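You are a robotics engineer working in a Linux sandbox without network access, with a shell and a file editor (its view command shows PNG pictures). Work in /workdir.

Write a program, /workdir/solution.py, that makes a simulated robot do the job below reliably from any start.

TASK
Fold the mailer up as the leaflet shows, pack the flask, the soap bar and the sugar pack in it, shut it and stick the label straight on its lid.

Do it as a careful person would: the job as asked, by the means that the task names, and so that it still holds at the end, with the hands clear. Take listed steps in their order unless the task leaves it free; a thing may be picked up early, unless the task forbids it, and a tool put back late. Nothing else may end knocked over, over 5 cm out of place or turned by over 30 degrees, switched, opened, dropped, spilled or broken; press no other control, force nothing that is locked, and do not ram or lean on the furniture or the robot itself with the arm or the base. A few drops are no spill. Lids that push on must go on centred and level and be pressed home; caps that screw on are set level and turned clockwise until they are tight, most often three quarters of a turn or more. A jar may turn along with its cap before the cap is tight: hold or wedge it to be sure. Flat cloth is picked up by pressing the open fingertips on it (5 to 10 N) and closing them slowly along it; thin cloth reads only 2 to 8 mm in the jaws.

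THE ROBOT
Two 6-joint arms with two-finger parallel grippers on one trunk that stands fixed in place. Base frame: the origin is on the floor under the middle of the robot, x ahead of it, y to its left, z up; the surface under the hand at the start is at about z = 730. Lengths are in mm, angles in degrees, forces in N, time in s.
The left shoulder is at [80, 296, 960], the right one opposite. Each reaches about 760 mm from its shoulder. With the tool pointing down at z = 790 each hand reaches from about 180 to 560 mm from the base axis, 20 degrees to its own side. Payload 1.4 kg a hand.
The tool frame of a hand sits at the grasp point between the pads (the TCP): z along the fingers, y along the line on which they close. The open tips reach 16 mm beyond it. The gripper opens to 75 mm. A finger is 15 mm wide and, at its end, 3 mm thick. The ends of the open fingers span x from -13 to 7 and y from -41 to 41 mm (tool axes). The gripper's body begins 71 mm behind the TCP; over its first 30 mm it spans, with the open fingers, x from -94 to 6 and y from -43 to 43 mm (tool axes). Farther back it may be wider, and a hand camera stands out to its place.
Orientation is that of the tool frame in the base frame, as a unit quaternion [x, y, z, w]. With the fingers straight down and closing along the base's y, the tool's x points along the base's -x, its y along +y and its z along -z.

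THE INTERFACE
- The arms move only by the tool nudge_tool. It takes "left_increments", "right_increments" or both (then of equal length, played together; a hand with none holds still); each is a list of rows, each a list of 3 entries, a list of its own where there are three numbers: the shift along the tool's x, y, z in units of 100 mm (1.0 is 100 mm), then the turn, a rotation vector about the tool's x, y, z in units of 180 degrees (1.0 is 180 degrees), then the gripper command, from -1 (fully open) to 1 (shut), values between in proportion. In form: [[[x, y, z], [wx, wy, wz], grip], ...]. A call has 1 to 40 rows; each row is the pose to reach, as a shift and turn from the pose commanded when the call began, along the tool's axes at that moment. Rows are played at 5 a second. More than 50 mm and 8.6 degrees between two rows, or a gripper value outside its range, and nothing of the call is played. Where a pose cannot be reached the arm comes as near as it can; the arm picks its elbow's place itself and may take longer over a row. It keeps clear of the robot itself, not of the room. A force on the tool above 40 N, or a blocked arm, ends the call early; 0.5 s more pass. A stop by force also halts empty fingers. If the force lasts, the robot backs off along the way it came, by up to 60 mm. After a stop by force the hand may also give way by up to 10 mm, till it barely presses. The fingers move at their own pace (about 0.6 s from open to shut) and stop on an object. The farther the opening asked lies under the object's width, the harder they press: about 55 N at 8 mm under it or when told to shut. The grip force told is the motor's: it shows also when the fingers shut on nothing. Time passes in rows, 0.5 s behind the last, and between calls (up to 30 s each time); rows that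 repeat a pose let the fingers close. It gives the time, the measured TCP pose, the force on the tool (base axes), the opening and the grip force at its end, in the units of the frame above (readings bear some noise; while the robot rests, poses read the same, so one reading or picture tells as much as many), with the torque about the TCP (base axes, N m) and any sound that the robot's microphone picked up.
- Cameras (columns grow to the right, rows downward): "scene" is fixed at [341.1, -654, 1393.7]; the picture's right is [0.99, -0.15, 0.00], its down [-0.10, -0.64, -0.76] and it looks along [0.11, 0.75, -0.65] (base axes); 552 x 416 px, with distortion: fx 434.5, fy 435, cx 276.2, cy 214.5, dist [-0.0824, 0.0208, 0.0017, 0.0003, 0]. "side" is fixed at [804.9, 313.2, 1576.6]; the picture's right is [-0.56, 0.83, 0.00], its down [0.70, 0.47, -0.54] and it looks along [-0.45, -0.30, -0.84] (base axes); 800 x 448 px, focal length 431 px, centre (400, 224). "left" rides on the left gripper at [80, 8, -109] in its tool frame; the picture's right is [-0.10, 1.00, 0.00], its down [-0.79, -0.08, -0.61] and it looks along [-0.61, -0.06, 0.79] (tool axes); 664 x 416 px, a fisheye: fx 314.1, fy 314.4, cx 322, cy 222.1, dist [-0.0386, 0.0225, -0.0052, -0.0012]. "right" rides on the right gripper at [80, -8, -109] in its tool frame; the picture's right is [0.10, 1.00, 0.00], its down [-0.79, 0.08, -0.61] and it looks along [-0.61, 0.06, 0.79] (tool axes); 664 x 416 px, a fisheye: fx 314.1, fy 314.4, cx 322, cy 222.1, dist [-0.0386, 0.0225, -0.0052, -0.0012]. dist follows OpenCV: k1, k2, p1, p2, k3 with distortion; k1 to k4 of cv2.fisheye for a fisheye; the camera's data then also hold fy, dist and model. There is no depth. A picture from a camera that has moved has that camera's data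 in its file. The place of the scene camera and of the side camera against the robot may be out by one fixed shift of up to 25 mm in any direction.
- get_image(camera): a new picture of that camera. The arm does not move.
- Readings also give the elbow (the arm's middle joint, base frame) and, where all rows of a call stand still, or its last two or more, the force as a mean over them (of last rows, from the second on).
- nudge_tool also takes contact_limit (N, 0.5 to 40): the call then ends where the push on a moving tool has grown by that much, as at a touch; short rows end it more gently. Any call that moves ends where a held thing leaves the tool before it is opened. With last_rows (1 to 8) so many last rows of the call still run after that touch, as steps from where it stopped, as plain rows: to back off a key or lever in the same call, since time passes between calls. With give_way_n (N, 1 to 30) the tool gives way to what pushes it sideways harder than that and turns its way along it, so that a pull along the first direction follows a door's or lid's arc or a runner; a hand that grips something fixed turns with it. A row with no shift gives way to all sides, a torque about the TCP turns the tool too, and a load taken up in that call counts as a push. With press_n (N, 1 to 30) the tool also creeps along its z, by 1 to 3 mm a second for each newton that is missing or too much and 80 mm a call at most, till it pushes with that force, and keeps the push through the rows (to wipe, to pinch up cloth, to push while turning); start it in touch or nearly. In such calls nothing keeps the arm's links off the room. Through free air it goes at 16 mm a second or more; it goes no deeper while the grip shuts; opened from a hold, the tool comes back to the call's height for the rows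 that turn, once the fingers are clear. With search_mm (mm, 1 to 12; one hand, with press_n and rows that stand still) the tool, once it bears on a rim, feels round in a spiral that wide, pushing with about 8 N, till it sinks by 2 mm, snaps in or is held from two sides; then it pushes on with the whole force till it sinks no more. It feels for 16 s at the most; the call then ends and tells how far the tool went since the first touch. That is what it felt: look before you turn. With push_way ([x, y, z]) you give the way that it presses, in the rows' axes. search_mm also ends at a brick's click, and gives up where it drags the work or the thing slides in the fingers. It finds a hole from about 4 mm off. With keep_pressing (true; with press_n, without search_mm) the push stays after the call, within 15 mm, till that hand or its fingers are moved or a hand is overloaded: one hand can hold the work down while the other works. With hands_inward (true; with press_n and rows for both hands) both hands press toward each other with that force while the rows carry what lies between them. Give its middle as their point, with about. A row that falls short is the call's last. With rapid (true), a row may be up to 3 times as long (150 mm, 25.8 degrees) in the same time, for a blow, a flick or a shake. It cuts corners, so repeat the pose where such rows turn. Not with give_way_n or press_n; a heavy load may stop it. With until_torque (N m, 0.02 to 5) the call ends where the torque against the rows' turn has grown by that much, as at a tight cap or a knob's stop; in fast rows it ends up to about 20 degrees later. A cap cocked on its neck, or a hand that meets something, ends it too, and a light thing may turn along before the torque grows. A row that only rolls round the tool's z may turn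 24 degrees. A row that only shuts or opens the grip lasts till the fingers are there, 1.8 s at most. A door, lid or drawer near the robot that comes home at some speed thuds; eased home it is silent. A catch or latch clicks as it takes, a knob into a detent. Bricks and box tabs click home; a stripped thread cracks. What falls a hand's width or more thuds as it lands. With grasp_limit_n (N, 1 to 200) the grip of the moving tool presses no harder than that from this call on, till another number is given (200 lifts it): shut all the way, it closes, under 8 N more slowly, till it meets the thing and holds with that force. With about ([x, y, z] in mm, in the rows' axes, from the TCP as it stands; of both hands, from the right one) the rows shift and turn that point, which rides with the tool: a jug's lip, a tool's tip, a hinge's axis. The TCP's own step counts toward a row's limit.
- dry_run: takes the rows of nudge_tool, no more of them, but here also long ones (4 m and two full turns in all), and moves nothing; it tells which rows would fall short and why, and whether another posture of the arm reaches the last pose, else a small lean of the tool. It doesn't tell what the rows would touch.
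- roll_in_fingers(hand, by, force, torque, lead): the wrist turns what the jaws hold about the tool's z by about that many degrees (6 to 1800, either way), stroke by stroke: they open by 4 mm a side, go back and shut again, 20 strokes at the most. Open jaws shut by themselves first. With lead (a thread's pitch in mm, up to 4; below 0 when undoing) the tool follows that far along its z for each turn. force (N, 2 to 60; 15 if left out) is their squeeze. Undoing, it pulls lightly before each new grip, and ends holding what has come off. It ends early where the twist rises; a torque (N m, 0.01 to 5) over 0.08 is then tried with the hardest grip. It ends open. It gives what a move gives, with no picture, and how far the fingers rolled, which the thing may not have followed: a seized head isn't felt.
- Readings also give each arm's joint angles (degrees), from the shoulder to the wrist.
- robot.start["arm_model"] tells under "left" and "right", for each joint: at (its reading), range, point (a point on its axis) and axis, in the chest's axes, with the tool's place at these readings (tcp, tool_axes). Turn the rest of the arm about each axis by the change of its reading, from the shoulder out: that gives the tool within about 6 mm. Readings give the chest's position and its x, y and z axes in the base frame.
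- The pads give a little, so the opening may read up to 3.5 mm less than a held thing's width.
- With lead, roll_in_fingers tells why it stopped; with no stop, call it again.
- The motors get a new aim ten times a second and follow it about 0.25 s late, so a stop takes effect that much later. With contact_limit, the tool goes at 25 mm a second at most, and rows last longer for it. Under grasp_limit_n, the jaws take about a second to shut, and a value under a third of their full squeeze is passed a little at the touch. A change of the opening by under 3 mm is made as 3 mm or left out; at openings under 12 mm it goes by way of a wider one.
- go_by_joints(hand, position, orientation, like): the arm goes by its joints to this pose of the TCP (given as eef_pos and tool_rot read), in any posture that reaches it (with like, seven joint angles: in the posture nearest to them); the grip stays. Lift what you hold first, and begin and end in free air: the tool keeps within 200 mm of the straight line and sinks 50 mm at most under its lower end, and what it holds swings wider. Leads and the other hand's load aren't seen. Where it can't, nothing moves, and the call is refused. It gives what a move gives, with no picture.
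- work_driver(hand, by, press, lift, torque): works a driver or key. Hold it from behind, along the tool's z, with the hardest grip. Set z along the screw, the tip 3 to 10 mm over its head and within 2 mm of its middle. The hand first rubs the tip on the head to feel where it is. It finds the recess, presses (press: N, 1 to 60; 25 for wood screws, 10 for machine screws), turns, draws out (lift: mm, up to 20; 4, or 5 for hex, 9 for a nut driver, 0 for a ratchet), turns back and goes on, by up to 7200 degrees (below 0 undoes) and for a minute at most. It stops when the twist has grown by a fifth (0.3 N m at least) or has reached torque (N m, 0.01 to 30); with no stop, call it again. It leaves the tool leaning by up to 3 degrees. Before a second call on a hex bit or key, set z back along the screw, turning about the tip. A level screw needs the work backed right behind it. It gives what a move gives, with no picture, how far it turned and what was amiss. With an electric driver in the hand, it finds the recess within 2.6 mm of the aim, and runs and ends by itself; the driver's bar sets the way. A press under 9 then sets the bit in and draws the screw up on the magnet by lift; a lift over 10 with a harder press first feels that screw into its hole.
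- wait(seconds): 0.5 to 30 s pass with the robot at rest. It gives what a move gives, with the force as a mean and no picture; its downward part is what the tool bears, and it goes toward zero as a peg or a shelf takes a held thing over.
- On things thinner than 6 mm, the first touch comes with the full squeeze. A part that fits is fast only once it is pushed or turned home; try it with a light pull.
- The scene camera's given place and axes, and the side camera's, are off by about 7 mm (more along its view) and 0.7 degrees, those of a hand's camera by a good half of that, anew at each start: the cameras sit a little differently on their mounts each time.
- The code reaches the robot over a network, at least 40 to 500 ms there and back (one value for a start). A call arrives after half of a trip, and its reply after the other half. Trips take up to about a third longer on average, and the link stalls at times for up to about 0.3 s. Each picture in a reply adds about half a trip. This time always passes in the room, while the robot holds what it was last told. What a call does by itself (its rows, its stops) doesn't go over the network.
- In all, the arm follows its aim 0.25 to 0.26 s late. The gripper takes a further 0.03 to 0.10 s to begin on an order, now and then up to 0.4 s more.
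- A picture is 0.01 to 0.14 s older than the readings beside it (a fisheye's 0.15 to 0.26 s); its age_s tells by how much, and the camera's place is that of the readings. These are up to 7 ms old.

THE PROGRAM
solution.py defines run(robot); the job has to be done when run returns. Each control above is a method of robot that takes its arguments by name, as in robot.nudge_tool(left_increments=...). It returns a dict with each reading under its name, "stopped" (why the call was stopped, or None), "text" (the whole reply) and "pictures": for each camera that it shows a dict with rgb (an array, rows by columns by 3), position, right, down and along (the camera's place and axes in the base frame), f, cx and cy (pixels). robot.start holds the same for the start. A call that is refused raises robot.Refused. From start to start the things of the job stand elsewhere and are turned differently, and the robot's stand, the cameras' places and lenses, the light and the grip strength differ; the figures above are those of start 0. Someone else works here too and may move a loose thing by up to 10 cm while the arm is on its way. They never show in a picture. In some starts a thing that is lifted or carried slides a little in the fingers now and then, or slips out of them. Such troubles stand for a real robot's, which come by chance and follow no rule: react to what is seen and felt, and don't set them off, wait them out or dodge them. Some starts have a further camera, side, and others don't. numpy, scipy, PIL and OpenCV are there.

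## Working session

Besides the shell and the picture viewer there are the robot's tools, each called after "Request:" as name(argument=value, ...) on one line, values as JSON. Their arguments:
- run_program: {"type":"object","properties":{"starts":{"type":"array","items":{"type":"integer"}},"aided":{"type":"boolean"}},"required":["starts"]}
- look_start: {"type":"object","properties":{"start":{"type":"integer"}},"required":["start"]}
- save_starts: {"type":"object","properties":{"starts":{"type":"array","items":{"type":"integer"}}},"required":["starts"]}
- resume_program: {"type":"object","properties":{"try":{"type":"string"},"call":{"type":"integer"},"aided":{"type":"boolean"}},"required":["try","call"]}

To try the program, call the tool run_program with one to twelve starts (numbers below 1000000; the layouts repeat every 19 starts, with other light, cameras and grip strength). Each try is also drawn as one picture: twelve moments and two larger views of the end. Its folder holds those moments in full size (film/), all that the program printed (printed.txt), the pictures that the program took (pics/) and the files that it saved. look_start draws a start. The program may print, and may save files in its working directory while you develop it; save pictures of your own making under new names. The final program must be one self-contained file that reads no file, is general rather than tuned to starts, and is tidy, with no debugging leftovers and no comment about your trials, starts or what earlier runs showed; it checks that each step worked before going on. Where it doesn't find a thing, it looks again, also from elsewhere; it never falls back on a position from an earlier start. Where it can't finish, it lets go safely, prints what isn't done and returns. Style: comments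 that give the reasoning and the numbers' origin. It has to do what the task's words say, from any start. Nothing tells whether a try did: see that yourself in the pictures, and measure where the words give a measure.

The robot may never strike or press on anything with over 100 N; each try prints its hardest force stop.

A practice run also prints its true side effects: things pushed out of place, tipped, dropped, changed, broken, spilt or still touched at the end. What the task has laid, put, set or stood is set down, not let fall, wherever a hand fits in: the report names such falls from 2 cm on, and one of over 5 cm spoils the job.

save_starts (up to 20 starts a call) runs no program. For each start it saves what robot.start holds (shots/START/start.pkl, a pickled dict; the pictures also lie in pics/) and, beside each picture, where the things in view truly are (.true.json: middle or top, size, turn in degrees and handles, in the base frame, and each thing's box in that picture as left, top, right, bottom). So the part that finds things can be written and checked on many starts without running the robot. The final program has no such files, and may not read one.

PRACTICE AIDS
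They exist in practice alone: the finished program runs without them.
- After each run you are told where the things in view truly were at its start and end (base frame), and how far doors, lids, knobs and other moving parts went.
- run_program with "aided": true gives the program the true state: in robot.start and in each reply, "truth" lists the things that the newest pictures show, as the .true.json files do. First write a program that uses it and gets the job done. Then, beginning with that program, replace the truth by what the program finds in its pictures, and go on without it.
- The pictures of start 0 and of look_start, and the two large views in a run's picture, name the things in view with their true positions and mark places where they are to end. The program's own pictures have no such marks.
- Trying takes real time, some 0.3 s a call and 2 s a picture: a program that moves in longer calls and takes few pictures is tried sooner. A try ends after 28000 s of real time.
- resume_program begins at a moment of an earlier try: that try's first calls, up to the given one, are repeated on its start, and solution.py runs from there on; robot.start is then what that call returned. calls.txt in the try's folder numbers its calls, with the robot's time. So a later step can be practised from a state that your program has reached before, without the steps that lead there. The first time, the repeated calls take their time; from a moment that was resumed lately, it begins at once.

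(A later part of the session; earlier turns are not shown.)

Request:
run_program(starts=[350,351,352,353,354,355,356,357,358,359,360,361])

```text
start 350: the program ran to its end; ended at 2385 s after 1031 calls; force stops 2, the hardest at 40 N; side effects: none; picture: runs/109_start350/film.png
truly, at the start (base frame, mm): mailer middle [236.0, -50.0, 731.0], turned -100.0 degrees; flask middle [293.0, 355.0, 740.0], turned 125.0 degrees; mailer inside top [240.0, -51.0, 733.0], turned -100.0 degrees; soap bar middle [430.0, 192.0, 740.0], turned -173.0 degrees; sugar pack middle [452.0, 344.0, 740.0], turned 125.0 degrees; label middle [375.0, -287.0, 805.0], turned -125.0 degrees; mailer back wall middle [326.0, -66.0, 731.0], turned to -0.0 degrees (shut 90.0, open 0.0); mailer lid middle [413.0, -82.0, 731.0], turned to -0.0 degrees (shut 90.0, open 0.0); mailer left inner wall middle [272.0, 151.0, 731.0], turned to 0.0 degrees (shut 90.0, open 0.0); mailer right back ear middle [302.0, -190.0, 731.0], turned to 0.0 degrees (shut 90.0, open 0.0); mailer left wall top middle [266.0, 117.0, 731.0], turned to 0.0 degrees (shut 90.0, open 0.0); mailer right lid wing middle [393.0, -196.0, 731.0], turned to 0.0 degrees (shut 90.0, open 0.0); mailer right outer wall middle [212.0, -183.0, 731.0], turned to -0.0 degrees (shut 90.0, open 0.0); mailer left back ear middle [346.0, 58.0, 731.0], turned to 0.0 degrees (shut 90.0, open 0.0); mailer left outer wall middle [260.0, 83.0, 731.0], turned to -0.0 degrees (shut 90.0, open 0.0); mailer left lid wing middle [434.0, 31.0, 731.0], turned to 0.0 degrees (shut 90.0, open 0.0)
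truly, at the end (base frame, mm): mailer middle [375.0, 28.0, 731.0], turned -90.0 degrees; flask middle [384.0, 23.0, 743.0], turned -178.0 degrees; mailer inside top [379.0, 28.0, 733.0], turned -90.0 degrees; soap bar middle [383.0, -25.0, 743.0], turned -178.0 degrees; sugar pack middle [394.0, 78.0, 743.0], turned -179.0 degrees; label middle [374.0, 15.0, 794.0], turned -89.0 degrees; label feeder middle [424.0, -321.0, 767.0], turned -125.0 degrees; mailer left wall top middle [374.0, 128.0, 795.0], turned to 81.5 degrees (shut 90.0, open 0.0); mailer left front ear middle [341.0, 128.0, 762.0], turned to 89.5 degrees (shut 90.0, open 0.0); mailer left outer wall middle [374.0, 132.0, 763.0], turned to 89.6 degrees (shut 90.0, open 0.0); mailer left inner wall middle [374.0, 124.0, 765.0], turned to 97.8 degrees (shut 90.0, open 0.0); mailer left lid wing middle [375.0, 117.0, 769.0], turned to 97.4 degrees (shut 90.0, open 0.0); mailer left back ear middle [407.0, 128.0, 761.0], turned to 89.5 degrees (shut 90.0, open 0.0); mailer right wall top middle [375.0, -72.0, 795.0], turned to 80.4 degrees (shut 90.0, open 0.0); mailer right front ear middle [342.0, -72.0, 762.0], turned to 89.5 degrees (shut 90.0, open 0.0); mailer right outer wall middle [375.0, -75.0, 763.0], turned to 89.6 degrees (shut 90.0, open 0.0)
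truly, parts that move: mailer back wall turns from 90 (shut) to 0 (open) degrees: -0 at the start, -0.1 to 91.2 on the way, 90.8 at the end; mailer lid turns from 90 (shut) to 0 (open) degrees: -0 at the start, -2.1 to 91.5 on the way, 91.5 at the end; mailer left inner wall turns from 90 (shut) to 0 (open) degrees: 0 at the start, 0 to 118.5 on the way, 97.8 at the end; mailer right back ear turns from 90 (shut) to 0 (open) degrees: 0 at the start, 0 to 166.6 on the way, 89.5 at the end; mailer left wall top turns from 90 (shut) to 0 (open) degrees: 0 at the start, -2.8 to 98.8 on the way, 81.5 at the end; mailer right lid wing turns from 90 (shut) to 0 (open) degrees: 0 at the start, -0.7 to 164.8 on the way, 98.5 at the end; mailer right outer wall turns from 90 (shut) to 0 (open) degrees: -0 at the start, -1.6 to 90.4 on the way, 89.6 at the end; mailer left back ear turns from 90 (shut) to 0 (open) degrees: 0 at the start, 0 to 172 on the way, 89.5 at the end
Trouble with raising the front wall: the left hand was stopped in row 11 (left hand): the force on the tool passed its limit at 40 N (the readings are from after the stop)
Trouble with raising the front wall: the left hand was stopped in row 11 (left hand): the force on the tool passed its limit at 40 N (the readings are from after the stop)
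Done.

start 351: the program ran to its end; ended at 2344 s after 1009 calls; force stops 0; side effects: none; picture: runs/109_start351/film.png
truly, at the start (base frame, mm): mailer middle [243.0, 152.0, 731.0], turned -82.0 degrees; flask middle [220.0, 512.0, 740.0], turned 95.0 degrees; mailer inside top [247.0, 153.0, 733.0], turned -82.0 degrees; soap bar middle [499.0, 383.0, 740.0], turned 90.0 degrees; sugar pack middle [399.0, 474.0, 740.0], turned -50.0 degrees; label middle [378.0, -180.0, 805.0], turned -91.0 degrees; mailer right outer wall middle [261.0, 18.0, 731.0], turned to -0.0 degrees (shut 90.0, open 0.0); mailer left inner wall middle [217.0, 355.0, 731.0], turned to 0.0 degrees (shut 90.0, open 0.0); mailer right wall top middle [266.0, -16.0, 731.0], turned to 0.0 degrees (shut 90.0, open 0.0); mailer left wall top middle [221.0, 321.0, 731.0], turned to 0.0 degrees (shut 90.0, open 0.0); mailer right back ear middle [348.0, 39.0, 731.0], turned to 0.0 degrees (shut 90.0, open 0.0); mailer right inner wall middle [270.0, -50.0, 731.0], turned to 0.0 degrees (shut 90.0, open 0.0); mailer left outer wall middle [226.0, 286.0, 731.0], turned to -0.0 degrees (shut 90.0, open 0.0); mailer right front ear middle [172.0, 16.0, 731.0], turned to -0.0 degrees (shut 90.0, open 0.0); mailer left back ear middle [315.0, 289.0, 731.0], turned to 0.0 degrees (shut 90.0, open 0.0); mailer back wall middle [333.0, 164.0, 731.0], turned to -0.0 degrees (shut 90.0, open 0.0)
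truly, at the end (base frame, mm): mailer middle [362.0, 84.0, 731.0], turned -85.0 degrees; flask middle [370.0, 87.0, 743.0], turned 5.0 degrees; mailer inside top [366.0, 85.0, 733.0], turned -85.0 degrees; soap bar middle [381.0, 34.0, 743.0], turned -172.0 degrees; sugar pack middle [372.0, 136.0, 743.0], turned 2.0 degrees; label middle [363.0, 69.0, 794.0], turned -86.0 degrees; mailer left wall top middle [354.0, 184.0, 795.0], turned to 81.9 degrees (shut 90.0, open 0.0); mailer left outer wall middle [354.0, 187.0, 763.0], turned to 89.6 degrees (shut 90.0, open 0.0); mailer left front ear middle [321.0, 181.0, 762.0], turned to 89.5 degrees (shut 90.0, open 0.0); mailer left inner wall middle [354.0, 180.0, 764.0], turned to 97.4 degrees (shut 90.0, open 0.0); mailer left lid wing middle [355.0, 174.0, 769.0], turned to 95.0 degrees (shut 90.0, open 0.0); mailer left back ear middle [386.0, 187.0, 761.0], turned to 89.5 degrees (shut 90.0, open 0.0); label feeder middle [438.0, -180.0, 767.0], turned -91.0 degrees; mailer lid middle [363.0, 84.0, 792.0], turned to 91.3 degrees (shut 90.0, open 0.0); mailer front wall middle [303.0, 79.0, 763.0], turned to 89.4 degrees (shut 90.0, open 0.0); mailer tuck flap middle [306.0, 80.0, 762.0], turned to 88.2 degrees (shut 90.0, open 0.0)
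truly, parts that move: mailer right outer wall turns from 90 (shut) to 0 (open) degrees: -0 at the start, -0.4 to 90.4 on the way, 89.6 at the end; mailer left inner wall turns from 90 (shut) to 0 (open) degrees: 0 at the start, 0 to 145.8 on the way, 97.4 at the end; mailer right wall top turns from 90 (shut) to 0 (open) degrees: 0 at the start, -3.1 to 99.7 on the way, 82.2 at the end; mailer left wall top turns from 90 (shut) to 0 (open) degrees: 0 at the start, -2.6 to 98.4 on the way, 81.9 at the end; mailer right back ear turns from 90 (shut) to 0 (open) degrees: 0 at the start, 0 to 167 on the way, 89.5 at the end; mailer right inner wall turns from 90 (shut) to 0 (open) degrees: 0 at the start, 0 to 113.5 on the way, 97.1 at the end; mailer left outer wall turns from 90 (shut) to 0 (open) degrees: -0 at the start, -0.1 to 90.4 on the way, 89.6 at the end; mailer right front ear turns from 90 (shut) to 0 (open) degrees: -0 at the start, -12.3 to 172 on the way, 89.5 at the end
Trouble with rolling the right side: the right inner wall has not come down
Trouble with rolling the right side: the right inner wall has not come down
Trouble with folding the tuck flap and the right wing: the right wing does not give way
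Done.

start 352: the program ran to its end; ended at 1994 s after 827 calls; force stops 1, the hardest at 40 N; side effects: none; picture: runs/109_start352/film.png
truly, at the start (base frame, mm): mailer middle [388.0, 133.0, 731.0], turned -85.0 degrees; flask middle [510.0, 386.0, 740.0], turned 2.0 degrees; mailer inside top [392.0, 133.0, 733.0], turned -85.0 degrees; soap bar middle [648.0, 418.0, 740.0], turned -75.0 degrees; sugar pack middle [582.0, 526.0, 740.0], turned -6.0 degrees; label middle [456.0, -204.0, 805.0], turned -100.0 degrees; mailer right front ear middle [310.0, 0.0, 731.0], turned to -0.0 degrees (shut 90.0, open 0.0); mailer right outer wall middle [400.0, -1.0, 731.0], turned to -0.0 degrees (shut 90.0, open 0.0); mailer right wall top middle [403.0, -36.0, 731.0], turned to 0.0 degrees (shut 90.0, open 0.0); mailer left front ear middle [289.0, 251.0, 731.0], turned to -0.0 degrees (shut 90.0, open 0.0); mailer front wall middle [298.0, 125.0, 731.0], turned to 0.0 degrees (shut 90.0, open 0.0); mailer left inner wall middle [371.0, 336.0, 731.0], turned to 0.0 degrees (shut 90.0, open 0.0); mailer left wall top middle [374.0, 302.0, 731.0], turned to 0.0 degrees (shut 90.0, open 0.0); mailer right inner wall middle [406.0, -70.0, 731.0], turned to 0.0 degrees (shut 90.0, open 0.0); mailer left outer wall middle [377.0, 268.0, 731.0], turned to -0.0 degrees (shut 90.0, open 0.0); mailer left back ear middle [466.0, 266.0, 731.0], turned to 0.0 degrees (shut 90.0, open 0.0)
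truly, at the end (base frame, mm): mailer middle [355.0, -1.0, 731.0], turned -96.0 degrees; flask middle [362.0, -6.0, 743.0], turned -5.0 degrees; mailer inside top [359.0, -2.0, 733.0], turned -96.0 degrees; soap bar middle [367.0, -52.0, 743.0], turned -5.0 degrees; sugar pack middle [370.0, 45.0, 743.0], turned -8.0 degrees; label middle [356.0, -14.0, 794.0], turned -97.0 degrees; red hose coupling middle [100.0, -499.0, 737.0], turned 90.0 degrees; mailer right wall top middle [345.0, -101.0, 795.0], turned to 80.9 degrees (shut 90.0, open 0.0); mailer left wall top middle [365.0, 98.0, 795.0], turned to 82.1 degrees (shut 90.0, open 0.0); label feeder middle [515.0, -215.0, 767.0], turned -100.0 degrees; mailer left front ear middle [332.0, 102.0, 762.0], turned to 89.5 degrees (shut 90.0, open 0.0); mailer right outer wall middle [345.0, -104.0, 763.0], turned to 89.6 degrees (shut 90.0, open 0.0); mailer left outer wall middle [365.0, 102.0, 763.0], turned to 89.6 degrees (shut 90.0, open 0.0); mailer right front ear middle [312.0, -98.0, 762.0], turned to 89.5 degrees (shut 90.0, open 0.0); mailer right inner wall middle [346.0, -97.0, 765.0], turned to 98.3 degrees (shut 90.0, open 0.0); mailer left inner wall middle [365.0, 95.0, 764.0], turned to 97.2 degrees (shut 90.0, open 0.0)
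truly, parts that move: mailer right front ear turns from 90 (shut) to 0 (open) degrees: -0 at the start, -11.1 to 172 on the way, 89.5 at the end; mailer right outer wall turns from 90 (shut) to 0 (open) degrees: -0 at the start, -0 to 89.8 on the way, 89.6 at the end; mailer right wall top turns from 90 (shut) to 0 (open) degrees: 0 at the start, -3 to 101 on the way, 80.9 at the end; mailer left front ear turns from 90 (shut) to 0 (open) degrees: -0 at the start, -11.1 to 172 on the way, 89.5 at the end; mailer front wall turns from 90 (shut) to 0 (open) degrees: 0 at the start, 0 to 141.6 on the way, 89.4 at the end; mailer left inner wall turns from 90 (shut) to 0 (open) degrees: 0 at the start, 0 to 145.1 on the way, 97.2 at the end; mailer left wall top turns from 90 (shut) to 0 (open) degrees: 0 at the start, -2.6 to 101.7 on the way, 82.1 at the end; mailer right inner wall turns from 90 (shut) to 0 (open) degrees: 0 at the start, 0 to 119.6 on the way, 98.3 at the end
Done.

start 353: the program ran to its end; ended at 2584 s after 1108 calls; force stops 0; side effects: none; picture: runs/109_start353/film.png
truly, at the start (base frame, mm): mailer middle [330.0, -24.0, 732.0], turned -73.0 degrees; flask middle [256.0, 361.0, 740.0], turned -165.0 degrees; mailer inside top [334.0, -23.0, 733.0], turned -73.0 degrees; soap bar middle [439.0, 330.0, 740.0], turned -91.0 degrees; sugar pack middle [508.0, 229.0, 740.0], turned 16.0 degrees; label middle [283.0, -303.0, 805.0], turned -111.0 degrees; mailer front wall middle [244.0, -50.0, 732.0], turned to 0.0 degrees (shut 90.0, open 0.0); mailer left inner wall middle [271.0, 171.0, 732.0], turned to 0.0 degrees (shut 90.0, open 0.0); mailer left wall top middle [281.0, 138.0, 732.0], turned to 0.0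 degrees (shut 90.0, open 0.0); mailer right front ear middle [282.0, -171.0, 732.0], turned to 0.0 degrees (shut 90.0, open 0.0); mailer right outer wall middle [369.0, -153.0, 732.0], turned to 0.0 degrees (shut 90.0, open 0.0); mailer left back ear middle [379.0, 122.0, 732.0], turned to 0.0 degrees (shut 90.0, open 0.0); mailer left outer wall middle [291.0, 105.0, 732.0], turned to 0.0 degrees (shut 90.0, open 0.0); mailer left front ear middle [208.0, 71.0, 732.0], turned to 0.0 degrees (shut 90.0, open 0.0); mailer back wall middle [417.0, 2.0, 732.0], turned to -0.0 degrees (shut 90.0, open 0.0); mailer right wall top middle [380.0, -187.0, 732.0], turned to -0.0 degrees (shut 90.0, open 0.0)
truly, at the end (base frame, mm): mailer middle [392.0, 44.0, 731.0], turned -86.0 degrees; flask middle [396.0, 45.0, 743.0], turned -176.0 degrees; mailer inside top [396.0, 44.0, 733.0], turned -86.0 degrees; soap bar middle [410.0, -1.0, 743.0], turned 5.0 degrees; sugar pack middle [406.0, 98.0, 743.0], turned 1.0 degrees; label middle [220.0, -288.0, 805.0], turned -109.0 degrees; label feeder middle [271.0, -304.0, 767.0], turned -107.0 degrees; mailer left wall top middle [385.0, 144.0, 795.0], turned to 82.3 degrees (shut 90.0, open 0.0); mailer left front ear middle [352.0, 142.0, 762.0], turned to 89.5 degrees (shut 90.0, open 0.0); mailer left outer wall middle [385.0, 147.0, 763.0], turned to 89.6 degrees (shut 90.0, open 0.0); mailer left inner wall middle [386.0, 140.0, 764.0], turned to 97.0 degrees (shut 90.0, open 0.0); mailer left lid wing middle [387.0, 133.0, 769.0], turned to 97.8 degrees (shut 90.0, open 0.0); mailer left back ear middle [418.0, 146.0, 761.0], turned to 89.5 degrees (shut 90.0, open 0.0); mailer right wall top middle [398.0, -56.0, 795.0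], turned to 80.4 degrees (shut 90.0, open 0.0); mailer lid middle [392.0, 44.0, 792.0], turned to 91.5 degrees (shut 90.0, open 0.0); mailer right front ear middle [365.0, -58.0, 762.0], turned to 89.5 degrees (shut 90.0, open 0.0)
truly, parts that move: mailer front wall turns from 90 (shut) to 0 (open) degrees: 0 at the start, 0 to 141.2 on the way, 89.4 at the end; mailer left inner wall turns from 90 (shut) to 0 (open) degrees: 0 at the start, -0.1 to 119.7 on the way, 97 at the end; mailer left wall top turns from 90 (shut) to 0 (open) degrees: 0 at the start, -2.6 to 100.9 on the way, 82.3 at the end; mailer right front ear turns from 90 (shut) to 0 (open) degrees: 0 at the start, -10.3 to 172 on the way, 89.5 at the end; mailer right outer wall turns from 90 (shut) to 0 (open) degrees: 0 at the start, 0 to 90 on the way, 89.6 at the end; mailer left back ear turns from 90 (shut) to 0 (open) degrees: 0 at the start, 0 to 172 on the way, 89.5 at the end; mailer left outer wall turns from 90 (shut) to 0 (open) degrees: 0 at the start, 0 to 90.4 on the way, 89.6 at the end; mailer left front ear turns from 90 (shut) to 0 (open) degrees: 0 at the start, -10.3 to 172 on the way, 89.5 at the end
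Trouble with laying the label on the lid: the label is not to be seen on the lid
Trouble with laying the label on the lid: the label is not to be seen on the lid
Trouble with laying the label on the lid: the label is not to be seen on the lid
Trouble with laying the label on the lid: no hand can get at the label
Trouble with laying the label on the lid: no hand can get at the label
Trouble with laying the label on the lid: no hand can get at the label
Not done: laying the label on the lid; pressing the label down

start 354: the program ran to its end; ended at 2461 s after 872 calls; force stops 0; side effects: none; picture: runs/109_start354/film.png
truly, at the start (base frame, mm): mailer middle [333.0, 29.0, 731.0], turned -96.0 degrees; flask middle [311.0, 352.0, 740.0], turned 73.0 degrees; mailer inside top [337.0, 28.0, 733.0], turned -96.0 degrees; soap bar middle [614.0, 364.0, 740.0], turned 105.0 degrees; sugar pack middle [465.0, 290.0, 740.0], turned -25.0 degrees; label middle [519.0, -341.0, 805.0], turned -88.0 degrees; mailer front wall middle [243.0, 38.0, 731.0], turned to 0.0 degrees (shut 90.0, open 0.0); mailer right front ear middle [231.0, -87.0, 731.0], turned to -0.0 degrees (shut 90.0, open 0.0); mailer right outer wall middle [318.0, -106.0, 731.0], turned to -0.0 degrees (shut 90.0, open 0.0); mailer right wall top middle [315.0, -140.0, 731.0], turned to 0.0 degrees (shut 90.0, open 0.0); mailer back wall middle [423.0, 19.0, 731.0], turned to -0.0 degrees (shut 90.0, open 0.0); mailer right inner wall middle [311.0, -174.0, 731.0], turned to 0.0 degrees (shut 90.0, open 0.0); mailer right back ear middle [408.0, -106.0, 731.0], turned to 0.0 degrees (shut 90.0, open 0.0); mailer left inner wall middle [355.0, 231.0, 731.0], turned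 to 0.0 degrees (shut 90.0, open 0.0); mailer left front ear middle [258.0, 163.0, 731.0], turned to -0.0 degrees (shut 90.0, open 0.0); mailer left wall top middle [351.0, 197.0, 731.0], turned to 0.0 degrees (shut 90.0, open 0.0)
truly, at the end (base frame, mm): mailer middle [362.0, -10.0, 731.0], turned -90.0 degrees; flask middle [371.0, -9.0, 743.0], turned 1.0 degrees; mailer inside top [366.0, -10.0, 733.0], turned -90.0 degrees; soap bar middle [376.0, -54.0, 743.0], turned -177.0 degrees; sugar pack middle [373.0, 39.0, 743.0], turned -1.0 degrees; label middle [362.0, -22.0, 794.0], turned -89.0 degrees; mailer right wall top middle [363.0, -110.0, 795.0], turned to 81.9 degrees (shut 90.0, open 0.0); mailer left wall top middle [361.0, 90.0, 795.0], turned to 80.7 degrees (shut 90.0, open 0.0); mailer right outer wall middle [363.0, -113.0, 763.0], turned to 89.6 degrees (shut 90.0, open 0.0); label feeder middle [578.0, -338.0, 767.0], turned -88.0 degrees; mailer right inner wall middle [363.0, -106.0, 764.0], turned to 97.4 degrees (shut 90.0, open 0.0); mailer right lid wing middle [364.0, -99.0, 769.0], turned to 96.4 degrees (shut 90.0, open 0.0); mailer left front ear middle [328.0, 90.0, 762.0], turned to 89.5 degrees (shut 90.0, open 0.0); mailer right back ear middle [395.0, -110.0, 761.0], turned to 89.5 degrees (shut 90.0, open 0.0); mailer left outer wall middle [361.0, 94.0, 763.0], turned to 89.6 degrees (shut 90.0, open 0.0); mailer left inner wall middle [361.0, 87.0, 765.0], turned to 98.5 degrees (shut 90.0, open 0.0)
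truly, parts that move: mailer front wall turns from 90 (shut) to 0 (open) degrees: 0 at the start, 0 to 141.9 on the way, 89.4 at the end; mailer right front ear turns from 90 (shut) to 0 (open) degrees: -0 at the start, -11.7 to 172 on the way, 89.5 at the end; mailer right outer wall turns from 90 (shut) to 0 (open) degrees: -0 at the start, -0 to 89.8 on the way, 89.6 at the end; mailer right wall top turns from 90 (shut) to 0 (open) degrees: 0 at the start, -2.8 to 98.7 on the way, 81.9 at the end; mailer back wall turns from 90 (shut) to 0 (open) degrees: -0 at the start, -0 to 91.2 on the way, 90.9 at the end; mailer right inner wall turns from 90 (shut) to 0 (open) degrees: 0 at the start, -0.1 to 115 on the way, 97.4 at the end; mailer right back ear turns from 90 (shut) to 0 (open) degrees: 0 at the start, 0 to 172 on the way, 89.5 at the end; mailer left inner wall turns from 90 (shut) to 0 (open) degrees: 0 at the start, 0 to 130.5 on the way, 98.5 at the end
Trouble with packing the flask: the left hand was stopped in row 8 (left hand): the held thing left the tool
Done.

start 355: the program ran to its end; ended at 2168 s after 908 calls; force stops 0; side effects: none; picture: runs/109_start355/film.png
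truly, at the start (base frame, mm): mailer middle [283.0, -17.0, 731.0], turned -114.0 degrees; flask middle [287.0, 398.0, 740.0], turned -154.0 degrees; mailer inside top [287.0, -19.0, 733.0], turned -114.0 degrees; soap bar middle [598.0, 385.0, 740.0], turned 64.0 degrees; sugar pack middle [529.0, 215.0, 740.0], turned -71.0 degrees; label middle [279.0, -311.0, 805.0], turned -106.0 degrees; mailer back wall middle [366.0, -54.0, 731.0], turned to -0.0 degrees (shut 90.0, open 0.0); mailer left inner wall middle [366.0, 169.0, 731.0], turned to 0.0 degrees (shut 90.0, open 0.0); mailer right back ear middle [313.0, -169.0, 731.0], turned to 0.0 degrees (shut 90.0, open 0.0); mailer left wall top middle [352.0, 138.0, 731.0], turned to 0.0 degrees (shut 90.0, open 0.0); mailer right outer wall middle [228.0, -141.0, 731.0], turned to -0.0 degrees (shut 90.0, open 0.0); mailer left front ear middle [253.0, 134.0, 731.0], turned to -0.0 degrees (shut 90.0, open 0.0); mailer left outer wall middle [338.0, 106.0, 731.0], turned to -0.0 degrees (shut 90.0, open 0.0); mailer lid middle [447.0, -90.0, 731.0], turned to -0.0 degrees (shut 90.0, open 0.0); mailer right wall top middle [214.0, -173.0, 731.0], turned to 0.0 degrees (shut 90.0, open 0.0); mailer right lid wing middle [401.0, -196.0, 731.0], turned to 0.0 degrees (shut 90.0, open 0.0)
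truly, at the end (base frame, mm): mailer middle [386.0, 30.0, 731.0], turned -91.0 degrees; flask middle [395.0, 27.0, 743.0], turned 178.0 degrees; mailer inside top [390.0, 30.0, 733.0], turned -91.0 degrees; soap bar middle [398.0, -19.0, 743.0], turned -2.0 degrees; sugar pack middle [400.0, 73.0, 743.0], turned -2.0 degrees; label middle [388.0, 13.0, 794.0], turned -91.0 degrees; label feeder middle [336.0, -327.0, 767.0], turned -106.0 degrees; mailer left wall top middle [387.0, 130.0, 795.0], turned to 81.7 degrees (shut 90.0, open 0.0); mailer left front ear middle [354.0, 131.0, 762.0], turned to 89.5 degrees (shut 90.0, open 0.0); mailer left outer wall middle [387.0, 134.0, 763.0], turned to 89.6 degrees (shut 90.0, open 0.0); mailer left inner wall middle [387.0, 127.0, 764.0], turned to 97.6 degrees (shut 90.0, open 0.0); mailer left lid wing middle [387.0, 119.0, 769.0], turned to 97.8 degrees (shut 90.0, open 0.0); mailer left back ear middle [419.0, 130.0, 761.0], turned to 89.5 degrees (shut 90.0, open 0.0); mailer right wall top middle [385.0, -70.0, 795.0], turned to 81.4 degrees (shut 90.0, open 0.0); mailer right front ear middle [352.0, -70.0, 762.0], turned to 89.5 degrees (shut 90.0, open 0.0); mailer right outer wall middle [385.0, -73.0, 763.0], turned to 89.6 degrees (shut 90.0, open 0.0)
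truly, parts that move: mailer back wall turns from 90 (shut) to 0 (open) degrees: -0 at the start, -0.1 to 91.2 on the way, 90.8 at the end; mailer left inner wall turns from 90 (shut) to 0 (open) degrees: 0 at the start, -0.8 to 121.1 on the way, 97.6 at the end; mailer right back ear turns from 90 (shut) to 0 (open) degrees: 0 at the start, 0 to 170 on the way, 89.5 at the end; mailer left wall top turns from 90 (shut) to 0 (open) degrees: 0 at the start, -2.9 to 114.6 on the way, 81.7 at the end; mailer right outer wall turns from 90 (shut) to 0 (open) degrees: -0 at the start, -0.1 to 89.9 on the way, 89.6 at the end; mailer left front ear turns from 90 (shut) to 0 (open) degrees: -0 at the start, -12 to 172 on the way, 89.5 at the end; mailer left outer wall turns from 90 (shut) to 0 (open) degrees: -0 at the start, -0.6 to 90.4 on the way, 89.6 at the end; mailer lid turns from 90 (shut) to 0 (open) degrees: -0 at the start, -3.6 to 91.5 on the way, 91.5 at the end
Trouble with packing the sugar pack: the left hand was stopped in row 8 (left hand): the held thing left the tool
Done.

start 356: the program ran to its end; ended at 1978 s after 820 calls; force stops 0; side effects: none; picture: runs/109_start356/film.png
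truly, at the start (base frame, mm): mailer middle [293.0, 25.0, 731.0], turned -83.0 degrees; flask middle [424.0, 407.0, 740.0], turned -174.0 degrees; mailer inside top [297.0, 25.0, 733.0], turned -83.0 degrees; soap bar middle [433.0, 320.0, 740.0], turned -9.0 degrees; sugar pack middle [551.0, 390.0, 740.0], turned -122.0 degrees; label middle [458.0, -243.0, 805.0], turned -107.0 degrees; mailer front wall middle [204.0, 14.0, 731.0], turned to 0.0 degrees (shut 90.0, open 0.0); mailer back wall middle [383.0, 35.0, 731.0], turned to -0.0 degrees (shut 90.0, open 0.0); mailer right outer wall middle [309.0, -109.0, 731.0], turned to -0.0 degrees (shut 90.0, open 0.0); mailer right front ear middle [219.0, -111.0, 731.0], turned to -0.0 degrees (shut 90.0, open 0.0); mailer left outer wall middle [278.0, 159.0, 731.0], turned to -0.0 degrees (shut 90.0, open 0.0); mailer left front ear middle [190.0, 140.0, 731.0], turned to -0.0 degrees (shut 90.0, open 0.0); mailer right wall top middle [313.0, -144.0, 731.0], turned to 0.0 degrees (shut 90.0, open 0.0); mailer right back ear middle [396.0, -91.0, 731.0], turned to 0.0 degrees (shut 90.0, open 0.0); mailer left back ear middle [367.0, 160.0, 731.0], turned to 0.0 degrees (shut 90.0, open 0.0); mailer left wall top middle [274.0, 193.0, 731.0], turned to 0.0 degrees (shut 90.0, open 0.0)
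truly, at the end (base frame, mm): mailer middle [353.0, 19.0, 731.0], turned -93.0 degrees; flask middle [358.0, 16.0, 743.0], turned 177.0 degrees; mailer inside top [357.0, 19.0, 733.0], turned -93.0 degrees; soap bar middle [365.0, -29.0, 743.0], turned -3.0 degrees; sugar pack middle [365.0, 62.0, 743.0], turned 177.0 degrees; label middle [354.0, 8.0, 794.0], turned -93.0 degrees; label feeder middle [515.0, -260.0, 767.0], turned -107.0 degrees; mailer left wall top middle [359.0, 119.0, 795.0], turned to 81.8 degrees (shut 90.0, open 0.0); mailer left front ear middle [326.0, 121.0, 762.0], turned to 89.5 degrees (shut 90.0, open 0.0); mailer left outer wall middle [359.0, 122.0, 763.0], turned to 89.6 degrees (shut 90.0, open 0.0); mailer left inner wall middle [358.0, 115.0, 764.0], turned to 97.5 degrees (shut 90.0, open 0.0); mailer left lid wing middle [359.0, 109.0, 769.0], turned to 94.1 degrees (shut 90.0, open 0.0); mailer left back ear middle [391.0, 117.0, 761.0], turned to 89.5 degrees (shut 90.0, open 0.0); mailer right wall top middle [348.0, -81.0, 795.0], turned to 81.3 degrees (shut 90.0, open 0.0); mailer right outer wall middle [348.0, -84.0, 763.0], turned to 89.6 degrees (shut 90.0, open 0.0); mailer right front ear middle [315.0, -79.0, 762.0], turned to 89.5 degrees (shut 90.0, open 0.0)
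truly, parts that move: mailer front wall turns from 90 (shut) to 0 (open) degrees: 0 at the start, 0 to 140.8 on the way, 89.4 at the end; mailer back wall turns from 90 (shut) to 0 (open) degrees: -0 at the start, -0 to 91.2 on the way, 90.9 at the end; mailer right outer wall turns from 90 (shut) to 0 (open) degrees: -0 at the start, -0 to 89.9 on the way, 89.6 at the end; mailer right front ear turns from 90 (shut) to 0 (open) degrees: -0 at the start, -9.5 to 172 on the way, 89.5 at the end; mailer left outer wall turns from 90 (shut) to 0 (open) degrees: -0 at the start, -0.1 to 90.5 on the way, 89.6 at the end; mailer left front ear turns from 90 (shut) to 0 (open) degrees: -0 at the start, -9.5 to 172 on the way, 89.5 at the end; mailer right wall top turns from 90 (shut) to 0 (open) degrees: 0 at the start, -2.6 to 100.6 on the way, 81.3 at the end; mailer right back ear turns from 90 (shut) to 0 (open) degrees: 0 at the start, 0 to 172 on the way, 89.5 at the end
Done.

start 357: the program ran to its end; ended at 2141 s after 884 calls; force stops 0; side effects: none; picture: runs/109_start357/film.png
truly, at the start (base frame, mm): mailer middle [275.0, 162.0, 731.0], turned -84.0 degrees; flask middle [353.0, 447.0, 740.0], turned 4.0 degrees; mailer inside top [279.0, 162.0, 733.0], turned -84.0 degrees; soap bar middle [491.0, 427.0, 740.0], turned 73.0 degrees; sugar pack middle [225.0, 452.0, 740.0], turned -96.0 degrees; label middle [243.0, -300.0, 805.0], turned -65.0 degrees; mailer right outer wall middle [290.0, 28.0, 731.0], turned to -0.0 degrees (shut 90.0, open 0.0); mailer right wall top middle [294.0, -7.0, 731.0], turned to 0.0 degrees (shut 90.0, open 0.0); mailer right front ear middle [200.0, 27.0, 731.0], turned to -0.0 degrees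 (shut 90.0, open 0.0); mailer right inner wall middle [298.0, -41.0, 731.0], turned to 0.0 degrees (shut 90.0, open 0.0); mailer left inner wall middle [252.0, 365.0, 731.0], turned to 0.0 degrees (shut 90.0, open 0.0); mailer left wall top middle [256.0, 331.0, 731.0], turned to 0.0 degrees (shut 90.0, open 0.0); mailer right back ear middle [378.0, 47.0, 731.0], turned to 0.0 degrees (shut 90.0, open 0.0); mailer left outer wall middle [260.0, 296.0, 731.0], turned to -0.0 degrees (shut 90.0, open 0.0); mailer left front ear middle [172.0, 278.0, 731.0], turned to -0.0 degrees (shut 90.0, open 0.0); mailer front wall middle [185.0, 152.0, 731.0], turned to 0.0 degrees (shut 90.0, open 0.0)
truly, at the end (base frame, mm): mailer middle [371.0, 48.0, 731.0], turned -74.0 degrees; flask middle [380.0, 47.0, 743.0], turned 14.0 degrees; soap bar middle [393.0, 1.0, 743.0], turned 17.0 degrees; sugar pack middle [373.0, 95.0, 743.0], turned -168.0 degrees; label middle [379.0, 34.0, 794.0], turned -73.0 degrees; label feeder middle [297.0, -274.0, 767.0], turned -65.0 degrees; mailer left wall top middle [344.0, 145.0, 795.0], turned to 82.5 degrees (shut 90.0, open 0.0); mailer left outer wall middle [343.0, 148.0, 763.0], turned to 89.6 degrees (shut 90.0, open 0.0); mailer left back ear middle [375.0, 153.0, 761.0], turned to 89.5 degrees (shut 90.0, open 0.0); mailer left inner wall middle [345.0, 141.0, 764.0], turned to 96.8 degrees (shut 90.0, open 0.0); mailer left lid wing middle [347.0, 134.0, 769.0], turned to 97.5 degrees (shut 90.0, open 0.0); mailer lid middle [371.0, 48.0, 792.0], turned to 91.3 degrees (shut 90.0, open 0.0); mailer right wall top middle [398.0, -48.0, 795.0], turned to 83.5 degrees (shut 90.0, open 0.0); mailer right front ear middle [366.0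, -57.0, 762.0], turned to 89.5 degrees (shut 90.0, open 0.0); mailer right outer wall middle [399.0, -51.0, 763.0], turned to 89.6 degrees (shut 90.0, open 0.0); mailer back wall middle [427.0, 64.0, 763.0], turned to 91.0 degrees (shut 90.0, open 0.0)
truly, parts that move: mailer right outer wall turns from 90 (shut) to 0 (open) degrees: -0 at the start, -0 to 90.2 on the way, 89.6 at the end; mailer right wall top turns from 90 (shut) to 0 (open) degrees: 0 at the start, -3 to 115.5 on the way, 83.5 at the end; mailer right front ear turns from 90 (shut) to 0 (open) degrees: -0 at the start, -12.9 to 171.9 on the way, 89.5 at the end; mailer right inner wall turns from 90 (shut) to 0 (open) degrees: 0 at the start, -8.8 to 120.7 on the way, 95.8 at the end; mailer left inner wall turns from 90 (shut) to 0 (open) degrees: 0 at the start, -12.4 to 120.5 on the way, 96.8 at the end; mailer left wall top turns from 90 (shut) to 0 (open) degrees: 0 at the start, -2.8 to 114.5 on the way, 82.5 at the end; mailer right back ear turns from 90 (shut) to 0 (open) degrees: 0 at the start, 0 to 172 on the way, 89.5 at the end; mailer left outer wall turns from 90 (shut) to 0 (open) degrees: -0 at the start, -0 to 90.4 on the way, 89.6 at the end
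Trouble with rolling the right side: the right inner wall has not come down
Done.

start 358: the program ran to its end; ended at 2017 s after 854 calls; force stops 0; side effects: none; picture: runs/109_start358/film.png
truly, at the start (base frame, mm): mailer middle [297.0, -54.0, 731.0], turned -94.0 degrees; flask middle [224.0, 393.0, 740.0], turned -83.0 degrees; mailer inside top [301.0, -55.0, 733.0], turned -94.0 degrees; soap bar middle [386.0, 279.0, 740.0], turned -96.0 degrees; sugar pack middle [275.0, 270.0, 740.0], turned 72.0 degrees; label middle [326.0, -383.0, 805.0], turned -118.0 degrees; mailer front wall middle [207.0, -49.0, 731.0], turned to 0.0 degrees (shut 90.0, open 0.0); mailer left inner wall middle [310.0, 149.0, 731.0], turned to 0.0 degrees (shut 90.0, open 0.0); mailer left wall top middle [308.0, 115.0, 731.0], turned to 0.0 degrees (shut 90.0, open 0.0); mailer back wall middle [387.0, -60.0, 731.0], turned to -0.0 degrees (shut 90.0, open 0.0); mailer left outer wall middle [305.0, 80.0, 731.0], turned to -0.0 degrees (shut 90.0, open 0.0); mailer left front ear middle [216.0, 77.0, 731.0], turned to -0.0 degrees (shut 90.0, open 0.0); mailer right outer wall middle [288.0, -189.0, 731.0], turned to -0.0 degrees (shut 90.0, open 0.0); mailer right front ear middle [200.0, -175.0, 731.0], turned to -0.0 degrees (shut 90.0, open 0.0); mailer left back ear middle [394.0, 66.0, 731.0], turned to 0.0 degrees (shut 90.0, open 0.0); mailer right back ear middle [378.0, -186.0, 731.0], turned to 0.0 degrees (shut 90.0, open 0.0)
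truly, at the end (base frame, mm): mailer middle [406.0, 2.0, 731.0], turned -91.0 degrees; flask middle [415.0, 0.0, 743.0], turned -180.0 degrees; mailer inside top [410.0, 2.0, 733.0], turned -91.0 degrees; soap bar middle [419.0, -46.0, 743.0], turned -180.0 degrees; sugar pack middle [423.0, 46.0, 743.0], turned 0.0 degrees; label middle [409.0, -14.0, 794.0], turned -91.0 degrees; label feeder middle [379.0, -411.0, 767.0], turned -118.0 degrees; mailer left wall top middle [407.0, 102.0, 795.0], turned to 82.0 degrees (shut 90.0, open 0.0); mailer right wall top middle [405.0, -98.0, 795.0], turned to 83.3 degrees (shut 90.0, open 0.0); mailer left front ear middle [374.0, 102.0, 762.0], turned to 89.5 degrees (shut 90.0, open 0.0); mailer right front ear middle [372.0, -98.0, 762.0], turned to 89.5 degrees (shut 90.0, open 0.0); mailer left outer wall middle [407.0, 106.0, 763.0], turned to 89.6 degrees (shut 90.0, open 0.0); mailer right outer wall middle [405.0, -101.0, 763.0], turned to 89.6 degrees (shut 90.0, open 0.0); mailer left inner wall middle [407.0, 98.0, 764.0], turned to 97.3 degrees (shut 90.0, open 0.0); mailer right inner wall middle [405.0, -94.0, 764.0], turned to 96.0 degrees (shut 90.0, open 0.0); mailer left lid wing middle [407.0, 91.0, 769.0], turned to 97.3 degrees (shut 90.0, open 0.0)
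truly, parts that move: mailer front wall turns from 90 (shut) to 0 (open) degrees: 0 at the start, 0 to 141.8 on the way, 89.4 at the end; mailer left inner wall turns from 90 (shut) to 0 (open) degrees: 0 at the start, 0 to 120.3 on the way, 97.3 at the end; mailer left wall top turns from 90 (shut) to 0 (open) degrees: 0 at the start, -2.9 to 100.1 on the way, 82 at the end; mailer back wall turns from 90 (shut) to 0 (open) degrees: -0 at the start, -0.2 to 91.2 on the way, 90.9 at the end; mailer left outer wall turns from 90 (shut) to 0 (open) degrees: -0 at the start, -0.1 to 90.4 on the way, 89.6 at the end; mailer left front ear turns from 90 (shut) to 0 (open) degrees: -0 at the start, -11.6 to 172 on the way, 89.5 at the end; mailer right outer wall turns from 90 (shut) to 0 (open) degrees: -0 at the start, -0 to 89.7 on the way, 89.6 at the end; mailer right front ear turns from 90 (shut) to 0 (open) degrees: -0 at the start, -11.6 to 172 on the way, 89.5 at the end
Trouble with packing the soap bar: the soap bar is not properly in the jaws
Done.

start 359: the program ran to its end; ended at 2049 s after 818 calls; force stops 0; side effects: none; picture: runs/109_start359/film.png
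truly, at the start (base frame, mm): mailer middle [272.0, 58.0, 731.0], turned -86.0 degrees; flask middle [428.0, 362.0, 740.0], turned -63.0 degrees; mailer inside top [276.0, 58.0, 733.0], turned -86.0 degrees; soap bar middle [545.0, 387.0, 740.0], turned -166.0 degrees; sugar pack middle [405.0, 496.0, 740.0], turned 137.0 degrees; label middle [462.0, -276.0, 805.0], turned -110.0 degrees; mailer right outer wall middle [282.0, -77.0, 731.0], turned to -0.0 degrees (shut 90.0, open 0.0); mailer right front ear middle [192.0, -75.0, 731.0], turned to -0.0 degrees (shut 90.0, open 0.0); mailer front wall middle [182.0, 51.0, 731.0], turned to -0.0 degrees (shut 90.0, open 0.0); mailer right wall top middle [284.0, -111.0, 731.0], turned to 0.0 degrees (shut 90.0, open 0.0); mailer right back ear middle [370.0, -61.0, 731.0], turned to 0.0 degrees (shut 90.0, open 0.0); mailer back wall middle [362.0, 65.0, 731.0], turned to -0.0 degrees (shut 90.0, open 0.0); mailer right inner wall middle [287.0, -146.0, 731.0], turned to 0.0 degrees (shut 90.0, open 0.0); mailer right lid wing middle [460.0, -44.0, 731.0], turned to 0.0 degrees (shut 90.0, open 0.0); mailer lid middle [451.0, 71.0, 731.0], turned to -0.0 degrees (shut 90.0, open 0.0); mailer left outer wall middle [262.0, 193.0, 731.0], turned to -0.0 degrees (shut 90.0, open 0.0)
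truly, at the end (base frame, mm): mailer middle [343.0, 28.0, 731.0], turned -93.0 degrees; flask middle [352.0, 28.0, 743.0], turned -3.0 degrees; mailer inside top [347.0, 28.0, 733.0], turned -93.0 degrees; soap bar middle [351.0, -19.0, 743.0], turned 179.0 degrees; sugar pack middle [356.0, 75.0, 743.0], turned 175.0 degrees; label middle [345.0, 14.0, 794.0], turned -94.0 degrees; label feeder middle [518.0, -297.0, 767.0], turned -110.0 degrees; mailer left wall top middle [348.0, 128.0, 795.0], turned to 80.9 degrees (shut 90.0, open 0.0); mailer left outer wall middle [348.0, 132.0, 763.0], turned to 89.6 degrees (shut 90.0, open 0.0); mailer left front ear middle [315.0, 130.0, 762.0], turned to 89.5 degrees (shut 90.0, open 0.0); mailer left inner wall middle [347.0, 125.0, 765.0], turned to 98.4 degrees (shut 90.0, open 0.0); mailer left lid wing middle [348.0, 120.0, 769.0], turned to 91.8 degrees (shut 90.0, open 0.0); mailer left back ear middle [380.0, 127.0, 761.0], turned to 89.5 degrees (shut 90.0, open 0.0); mailer right wall top middle [338.0, -72.0, 795.0], turned to 81.3 degrees (shut 90.0, open 0.0); mailer right outer wall middle [338.0, -75.0, 763.0], turned to 89.6 degrees (shut 90.0, open 0.0); mailer right front ear middle [305.0, -70.0, 762.0], turned to 89.5 degrees (shut 90.0, open 0.0)
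truly, parts that move: mailer right outer wall turns from 90 (shut) to 0 (open) degrees: -0 at the start, -0 to 89.9 on the way, 89.6 at the end; mailer right front ear turns from 90 (shut) to 0 (open) degrees: -0 at the start, -11 to 172 on the way, 89.5 at the end; mailer front wall turns from 90 (shut) to 0 (open) degrees: -0 at the start, -0 to 141.5 on the way, 89.4 at the end; mailer right wall top turns from 90 (shut) to 0 (open) degrees: 0 at the start, -3 to 101.6 on the way, 81.3 at the end; mailer right back ear turns from 90 (shut) to 0 (open) degrees: 0 at the start, 0 to 171.1 on the way, 89.5 at the end; mailer back wall turns from 90 (shut) to 0 (open) degrees: -0 at the start, -0 to 91.2 on the way, 90.9 at the end; mailer right inner wall turns from 90 (shut) to 0 (open) degrees: 0 at the start, 0 to 113.5 on the way, 97.9 at the end; mailer right lid wing turns from 90 (shut) to 0 (open) degrees: 0 at the start, 0 to 162.4 on the way, 92.3 at the end
Done.

start 360: the program ran to its end; ended at 2293 s after 964 calls; force stops 0; side effects: none; picture: runs/109_start360/film.png
truly, at the start (base frame, mm): mailer middle [319.0, 78.0, 731.0], turned -95.0 degrees; flask middle [308.0, 396.0, 740.0], turned -51.0 degrees; mailer inside top [323.0, 77.0, 733.0], turned -95.0 degrees; soap bar middle [447.0, 454.0, 740.0], turned -7.0 degrees; sugar pack middle [563.0, 371.0, 740.0], turned 5.0 degrees; label middle [403.0, -198.0, 805.0], turned -64.0 degrees; mailer right front ear middle [219.0, -40.0, 731.0], turned to -0.0 degrees (shut 90.0, open 0.0); mailer right outer wall middle [307.0, -57.0, 731.0], turned to -0.0 degrees (shut 90.0, open 0.0); mailer front wall middle [229.0, 86.0, 731.0], turned to 0.0 degrees (shut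 90.0, open 0.0); mailer right wall top middle [304.0, -91.0, 731.0], turned to 0.0 degrees (shut 90.0, open 0.0); mailer right inner wall middle [301.0, -126.0, 731.0], turned to 0.0 degrees (shut 90.0, open 0.0); mailer right back ear middle [397.0, -56.0, 731.0], turned to 0.0 degrees (shut 90.0, open 0.0); mailer left inner wall middle [336.0, 281.0, 731.0], turned to 0.0 degrees (shut 90.0, open 0.0); mailer back wall middle [409.0, 70.0, 731.0], turned to -0.0 degrees (shut 90.0, open 0.0); mailer left wall top middle [334.0, 247.0, 731.0], turned to 0.0 degrees (shut 90.0, open 0.0); mailer left outer wall middle [331.0, 212.0, 731.0], turned to -0.0 degrees (shut 90.0, open 0.0)
truly, at the end (base frame, mm): mailer middle [338.0, 58.0, 731.0], turned -96.0 degrees; flask middle [347.0, 58.0, 743.0], turned -4.0 degrees; mailer inside top [342.0, 57.0, 733.0], turned -96.0 degrees; soap bar middle [347.0, 13.0, 743.0], turned -4.0 degrees; sugar pack middle [353.0, 106.0, 743.0], turned -8.0 degrees; label middle [339.0, 41.0, 794.0], turned -97.0 degrees; mailer left wall top middle [349.0, 157.0, 795.0], turned to 81.3 degrees (shut 90.0, open 0.0); mailer left front ear middle [316.0, 161.0, 762.0], turned to 89.5 degrees (shut 90.0, open 0.0); mailer left outer wall middle [349.0, 160.0, 763.0], turned to 89.6 degrees (shut 90.0, open 0.0); mailer left inner wall middle [348.0, 153.0, 765.0], turned to 97.9 degrees (shut 90.0, open 0.0); mailer left lid wing middle [349.0, 147.0, 769.0], turned to 95.6 degrees (shut 90.0, open 0.0); mailer left back ear middle [381.0, 154.0, 761.0], turned to 89.5 degrees (shut 90.0, open 0.0); label feeder middle [456.0, -171.0, 767.0], turned -64.0 degrees; mailer lid middle [339.0, 57.0, 792.0], turned to 91.4 degrees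 (shut 90.0, open 0.0); red hose coupling middle [50.0, -499.0, 737.0], turned 90.0 degrees; mailer front wall middle [279.0, 64.0, 763.0], turned to 89.4 degrees (shut 90.0, open 0.0)
truly, parts that move: mailer right front ear turns from 90 (shut) to 0 (open) degrees: -0 at the start, -9.7 to 172 on the way, 89.5 at the end; mailer right outer wall turns from 90 (shut) to 0 (open) degrees: -0 at the start, -0.3 to 89.8 on the way, 89.6 at the end; mailer front wall turns from 90 (shut) to 0 (open) degrees: 0 at the start, 0 to 140.9 on the way, 89.4 at the end; mailer right wall top turns from 90 (shut) to 0 (open) degrees: 0 at the start, -2.7 to 99.3 on the way, 80.5 at the end; mailer right inner wall turns from 90 (shut) to 0 (open) degrees: 0 at the start, 0 to 128.3 on the way, 98.7 at the end; mailer right back ear turns from 90 (shut) to 0 (open) degrees: 0 at the start, 0 to 172 on the way, 89.5 at the end; mailer left inner wall turns from 90 (shut) to 0 (open) degrees: 0 at the start, 0 to 115.9 on the way, 97.9 at the end; mailer back wall turns from 90 (shut) to 0 (open) degrees: -0 at the start, -0 to 91.2 on the way, 90.9 at the end
Trouble with creasing the right inner wall: no hand can get at the right inner panel
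Done.

start 361: the program ran to its end; ended at 2224 s after 873 calls; force stops 0; side effects: none; picture: runs/109_start361/film.png
truly, at the start (base frame, mm): mailer middle [371.0, 35.0, 731.0], turned -127.0 degrees; flask middle [413.0, 320.0, 740.0], turned -149.0 degrees; mailer inside top [374.0, 33.0, 733.0], turned -127.0 degrees; soap bar middle [638.0, 232.0, 740.0], turned -177.0 degrees; sugar pack middle [545.0, 276.0, 740.0], turned 113.0 degrees; label middle [491.0, -295.0, 805.0], turned -98.0 degrees; mailer right outer wall middle [290.0, -72.0, 731.0], turned to -0.0 degrees (shut 90.0, open 0.0); mailer right back ear middle [366.0, -119.0, 731.0], turned to 0.0 degrees (shut 90.0, open 0.0); mailer right wall top middle [268.0, -100.0, 731.0], turned to 0.0 degrees (shut 90.0, open 0.0); mailer right inner wall middle [248.0, -128.0, 731.0], turned to 0.0 degrees (shut 90.0, open 0.0); mailer right front ear middle [224.0, -12.0, 731.0], turned to -0.0 degrees (shut 90.0, open 0.0); mailer back wall middle [443.0, -20.0, 731.0], turned to -0.0 degrees (shut 90.0, open 0.0); mailer right lid wing middle [445.0, -165.0, 731.0], turned to 0.0 degrees (shut 90.0, open 0.0); mailer left front ear middle [376.0, 190.0, 731.0], turned to -0.0 degrees (shut 90.0, open 0.0); mailer front wall middle [299.0, 90.0, 731.0], turned to 0.0 degrees (shut 90.0, open 0.0); mailer lid middle [514.0, -73.0, 731.0], turned to -0.0 degrees (shut 90.0, open 0.0)
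truly, at the end (base frame, mm): mailer middle [394.0, 54.0, 731.0], turned -87.0 degrees; flask middle [402.0, 55.0, 743.0], turned -178.0 degrees; soap bar middle [406.0, 1.0, 743.0], turned -177.0 degrees; sugar pack middle [403.0, 102.0, 743.0], turned -177.0 degrees; label middle [401.0, 40.0, 794.0], turned -87.0 degrees; mailer left wall top middle [390.0, 154.0, 795.0], turned to 80.7 degrees (shut 90.0, open 0.0); mailer left front ear middle [357.0, 152.0, 762.0], turned to 89.5 degrees (shut 90.0, open 0.0); label feeder middle [550.0, -303.0, 767.0], turned -98.0 degrees; mailer left outer wall middle [390.0, 157.0, 763.0], turned to 89.6 degrees (shut 90.0, open 0.0); mailer left inner wall middle [390.0, 150.0, 765.0], turned to 98.6 degrees (shut 90.0, open 0.0); mailer left lid wing middle [391.0, 144.0, 769.0], turned to 95.3 degrees (shut 90.0, open 0.0); mailer left back ear middle [422.0, 155.0, 761.0], turned to 89.5 degrees (shut 90.0, open 0.0); mailer right wall top middle [399.0, -46.0, 795.0], turned to 81.4 degrees (shut 90.0, open 0.0); mailer lid middle [395.0, 54.0, 792.0], turned to 91.4 degrees (shut 90.0, open 0.0); mailer right front ear middle [366.0, -48.0, 762.0], turned to 89.5 degrees (shut 90.0, open 0.0); mailer front wall middle [335.0, 51.0, 763.0], turned to 89.4 degrees (shut 90.0, open 0.0)
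truly, parts that move: mailer right outer wall turns from 90 (shut) to 0 (open) degrees: -0 at the start, -0.1 to 90.3 on the way, 89.6 at the end; mailer right back ear turns from 90 (shut) to 0 (open) degrees: 0 at the start, 0 to 171 on the way, 89.5 at the end; mailer right wall top turns from 90 (shut) to 0 (open) degrees: 0 at the start, -2.9 to 101.4 on the way, 81.4 at the end; mailer right inner wall turns from 90 (shut) to 0 (open) degrees: 0 at the start, -0.1 to 123.9 on the way, 97.8 at the end; mailer right front ear turns from 90 (shut) to 0 (open) degrees: -0 at the start, -10.3 to 172 on the way, 89.5 at the end; mailer back wall turns from 90 (shut) to 0 (open) degrees: -0 at the start, -0.1 to 91.3 on the way, 90.9 at the end; mailer right lid wing turns from 90 (shut) to 0 (open) degrees: 0 at the start, -0.9 to 162.2 on the way, 95.1 at the end; mailer left front ear turns from 90 (shut) to 0 (open) degrees: -0 at the start, -10.3 to 172 on the way, 89.5 at the end
Done.
```

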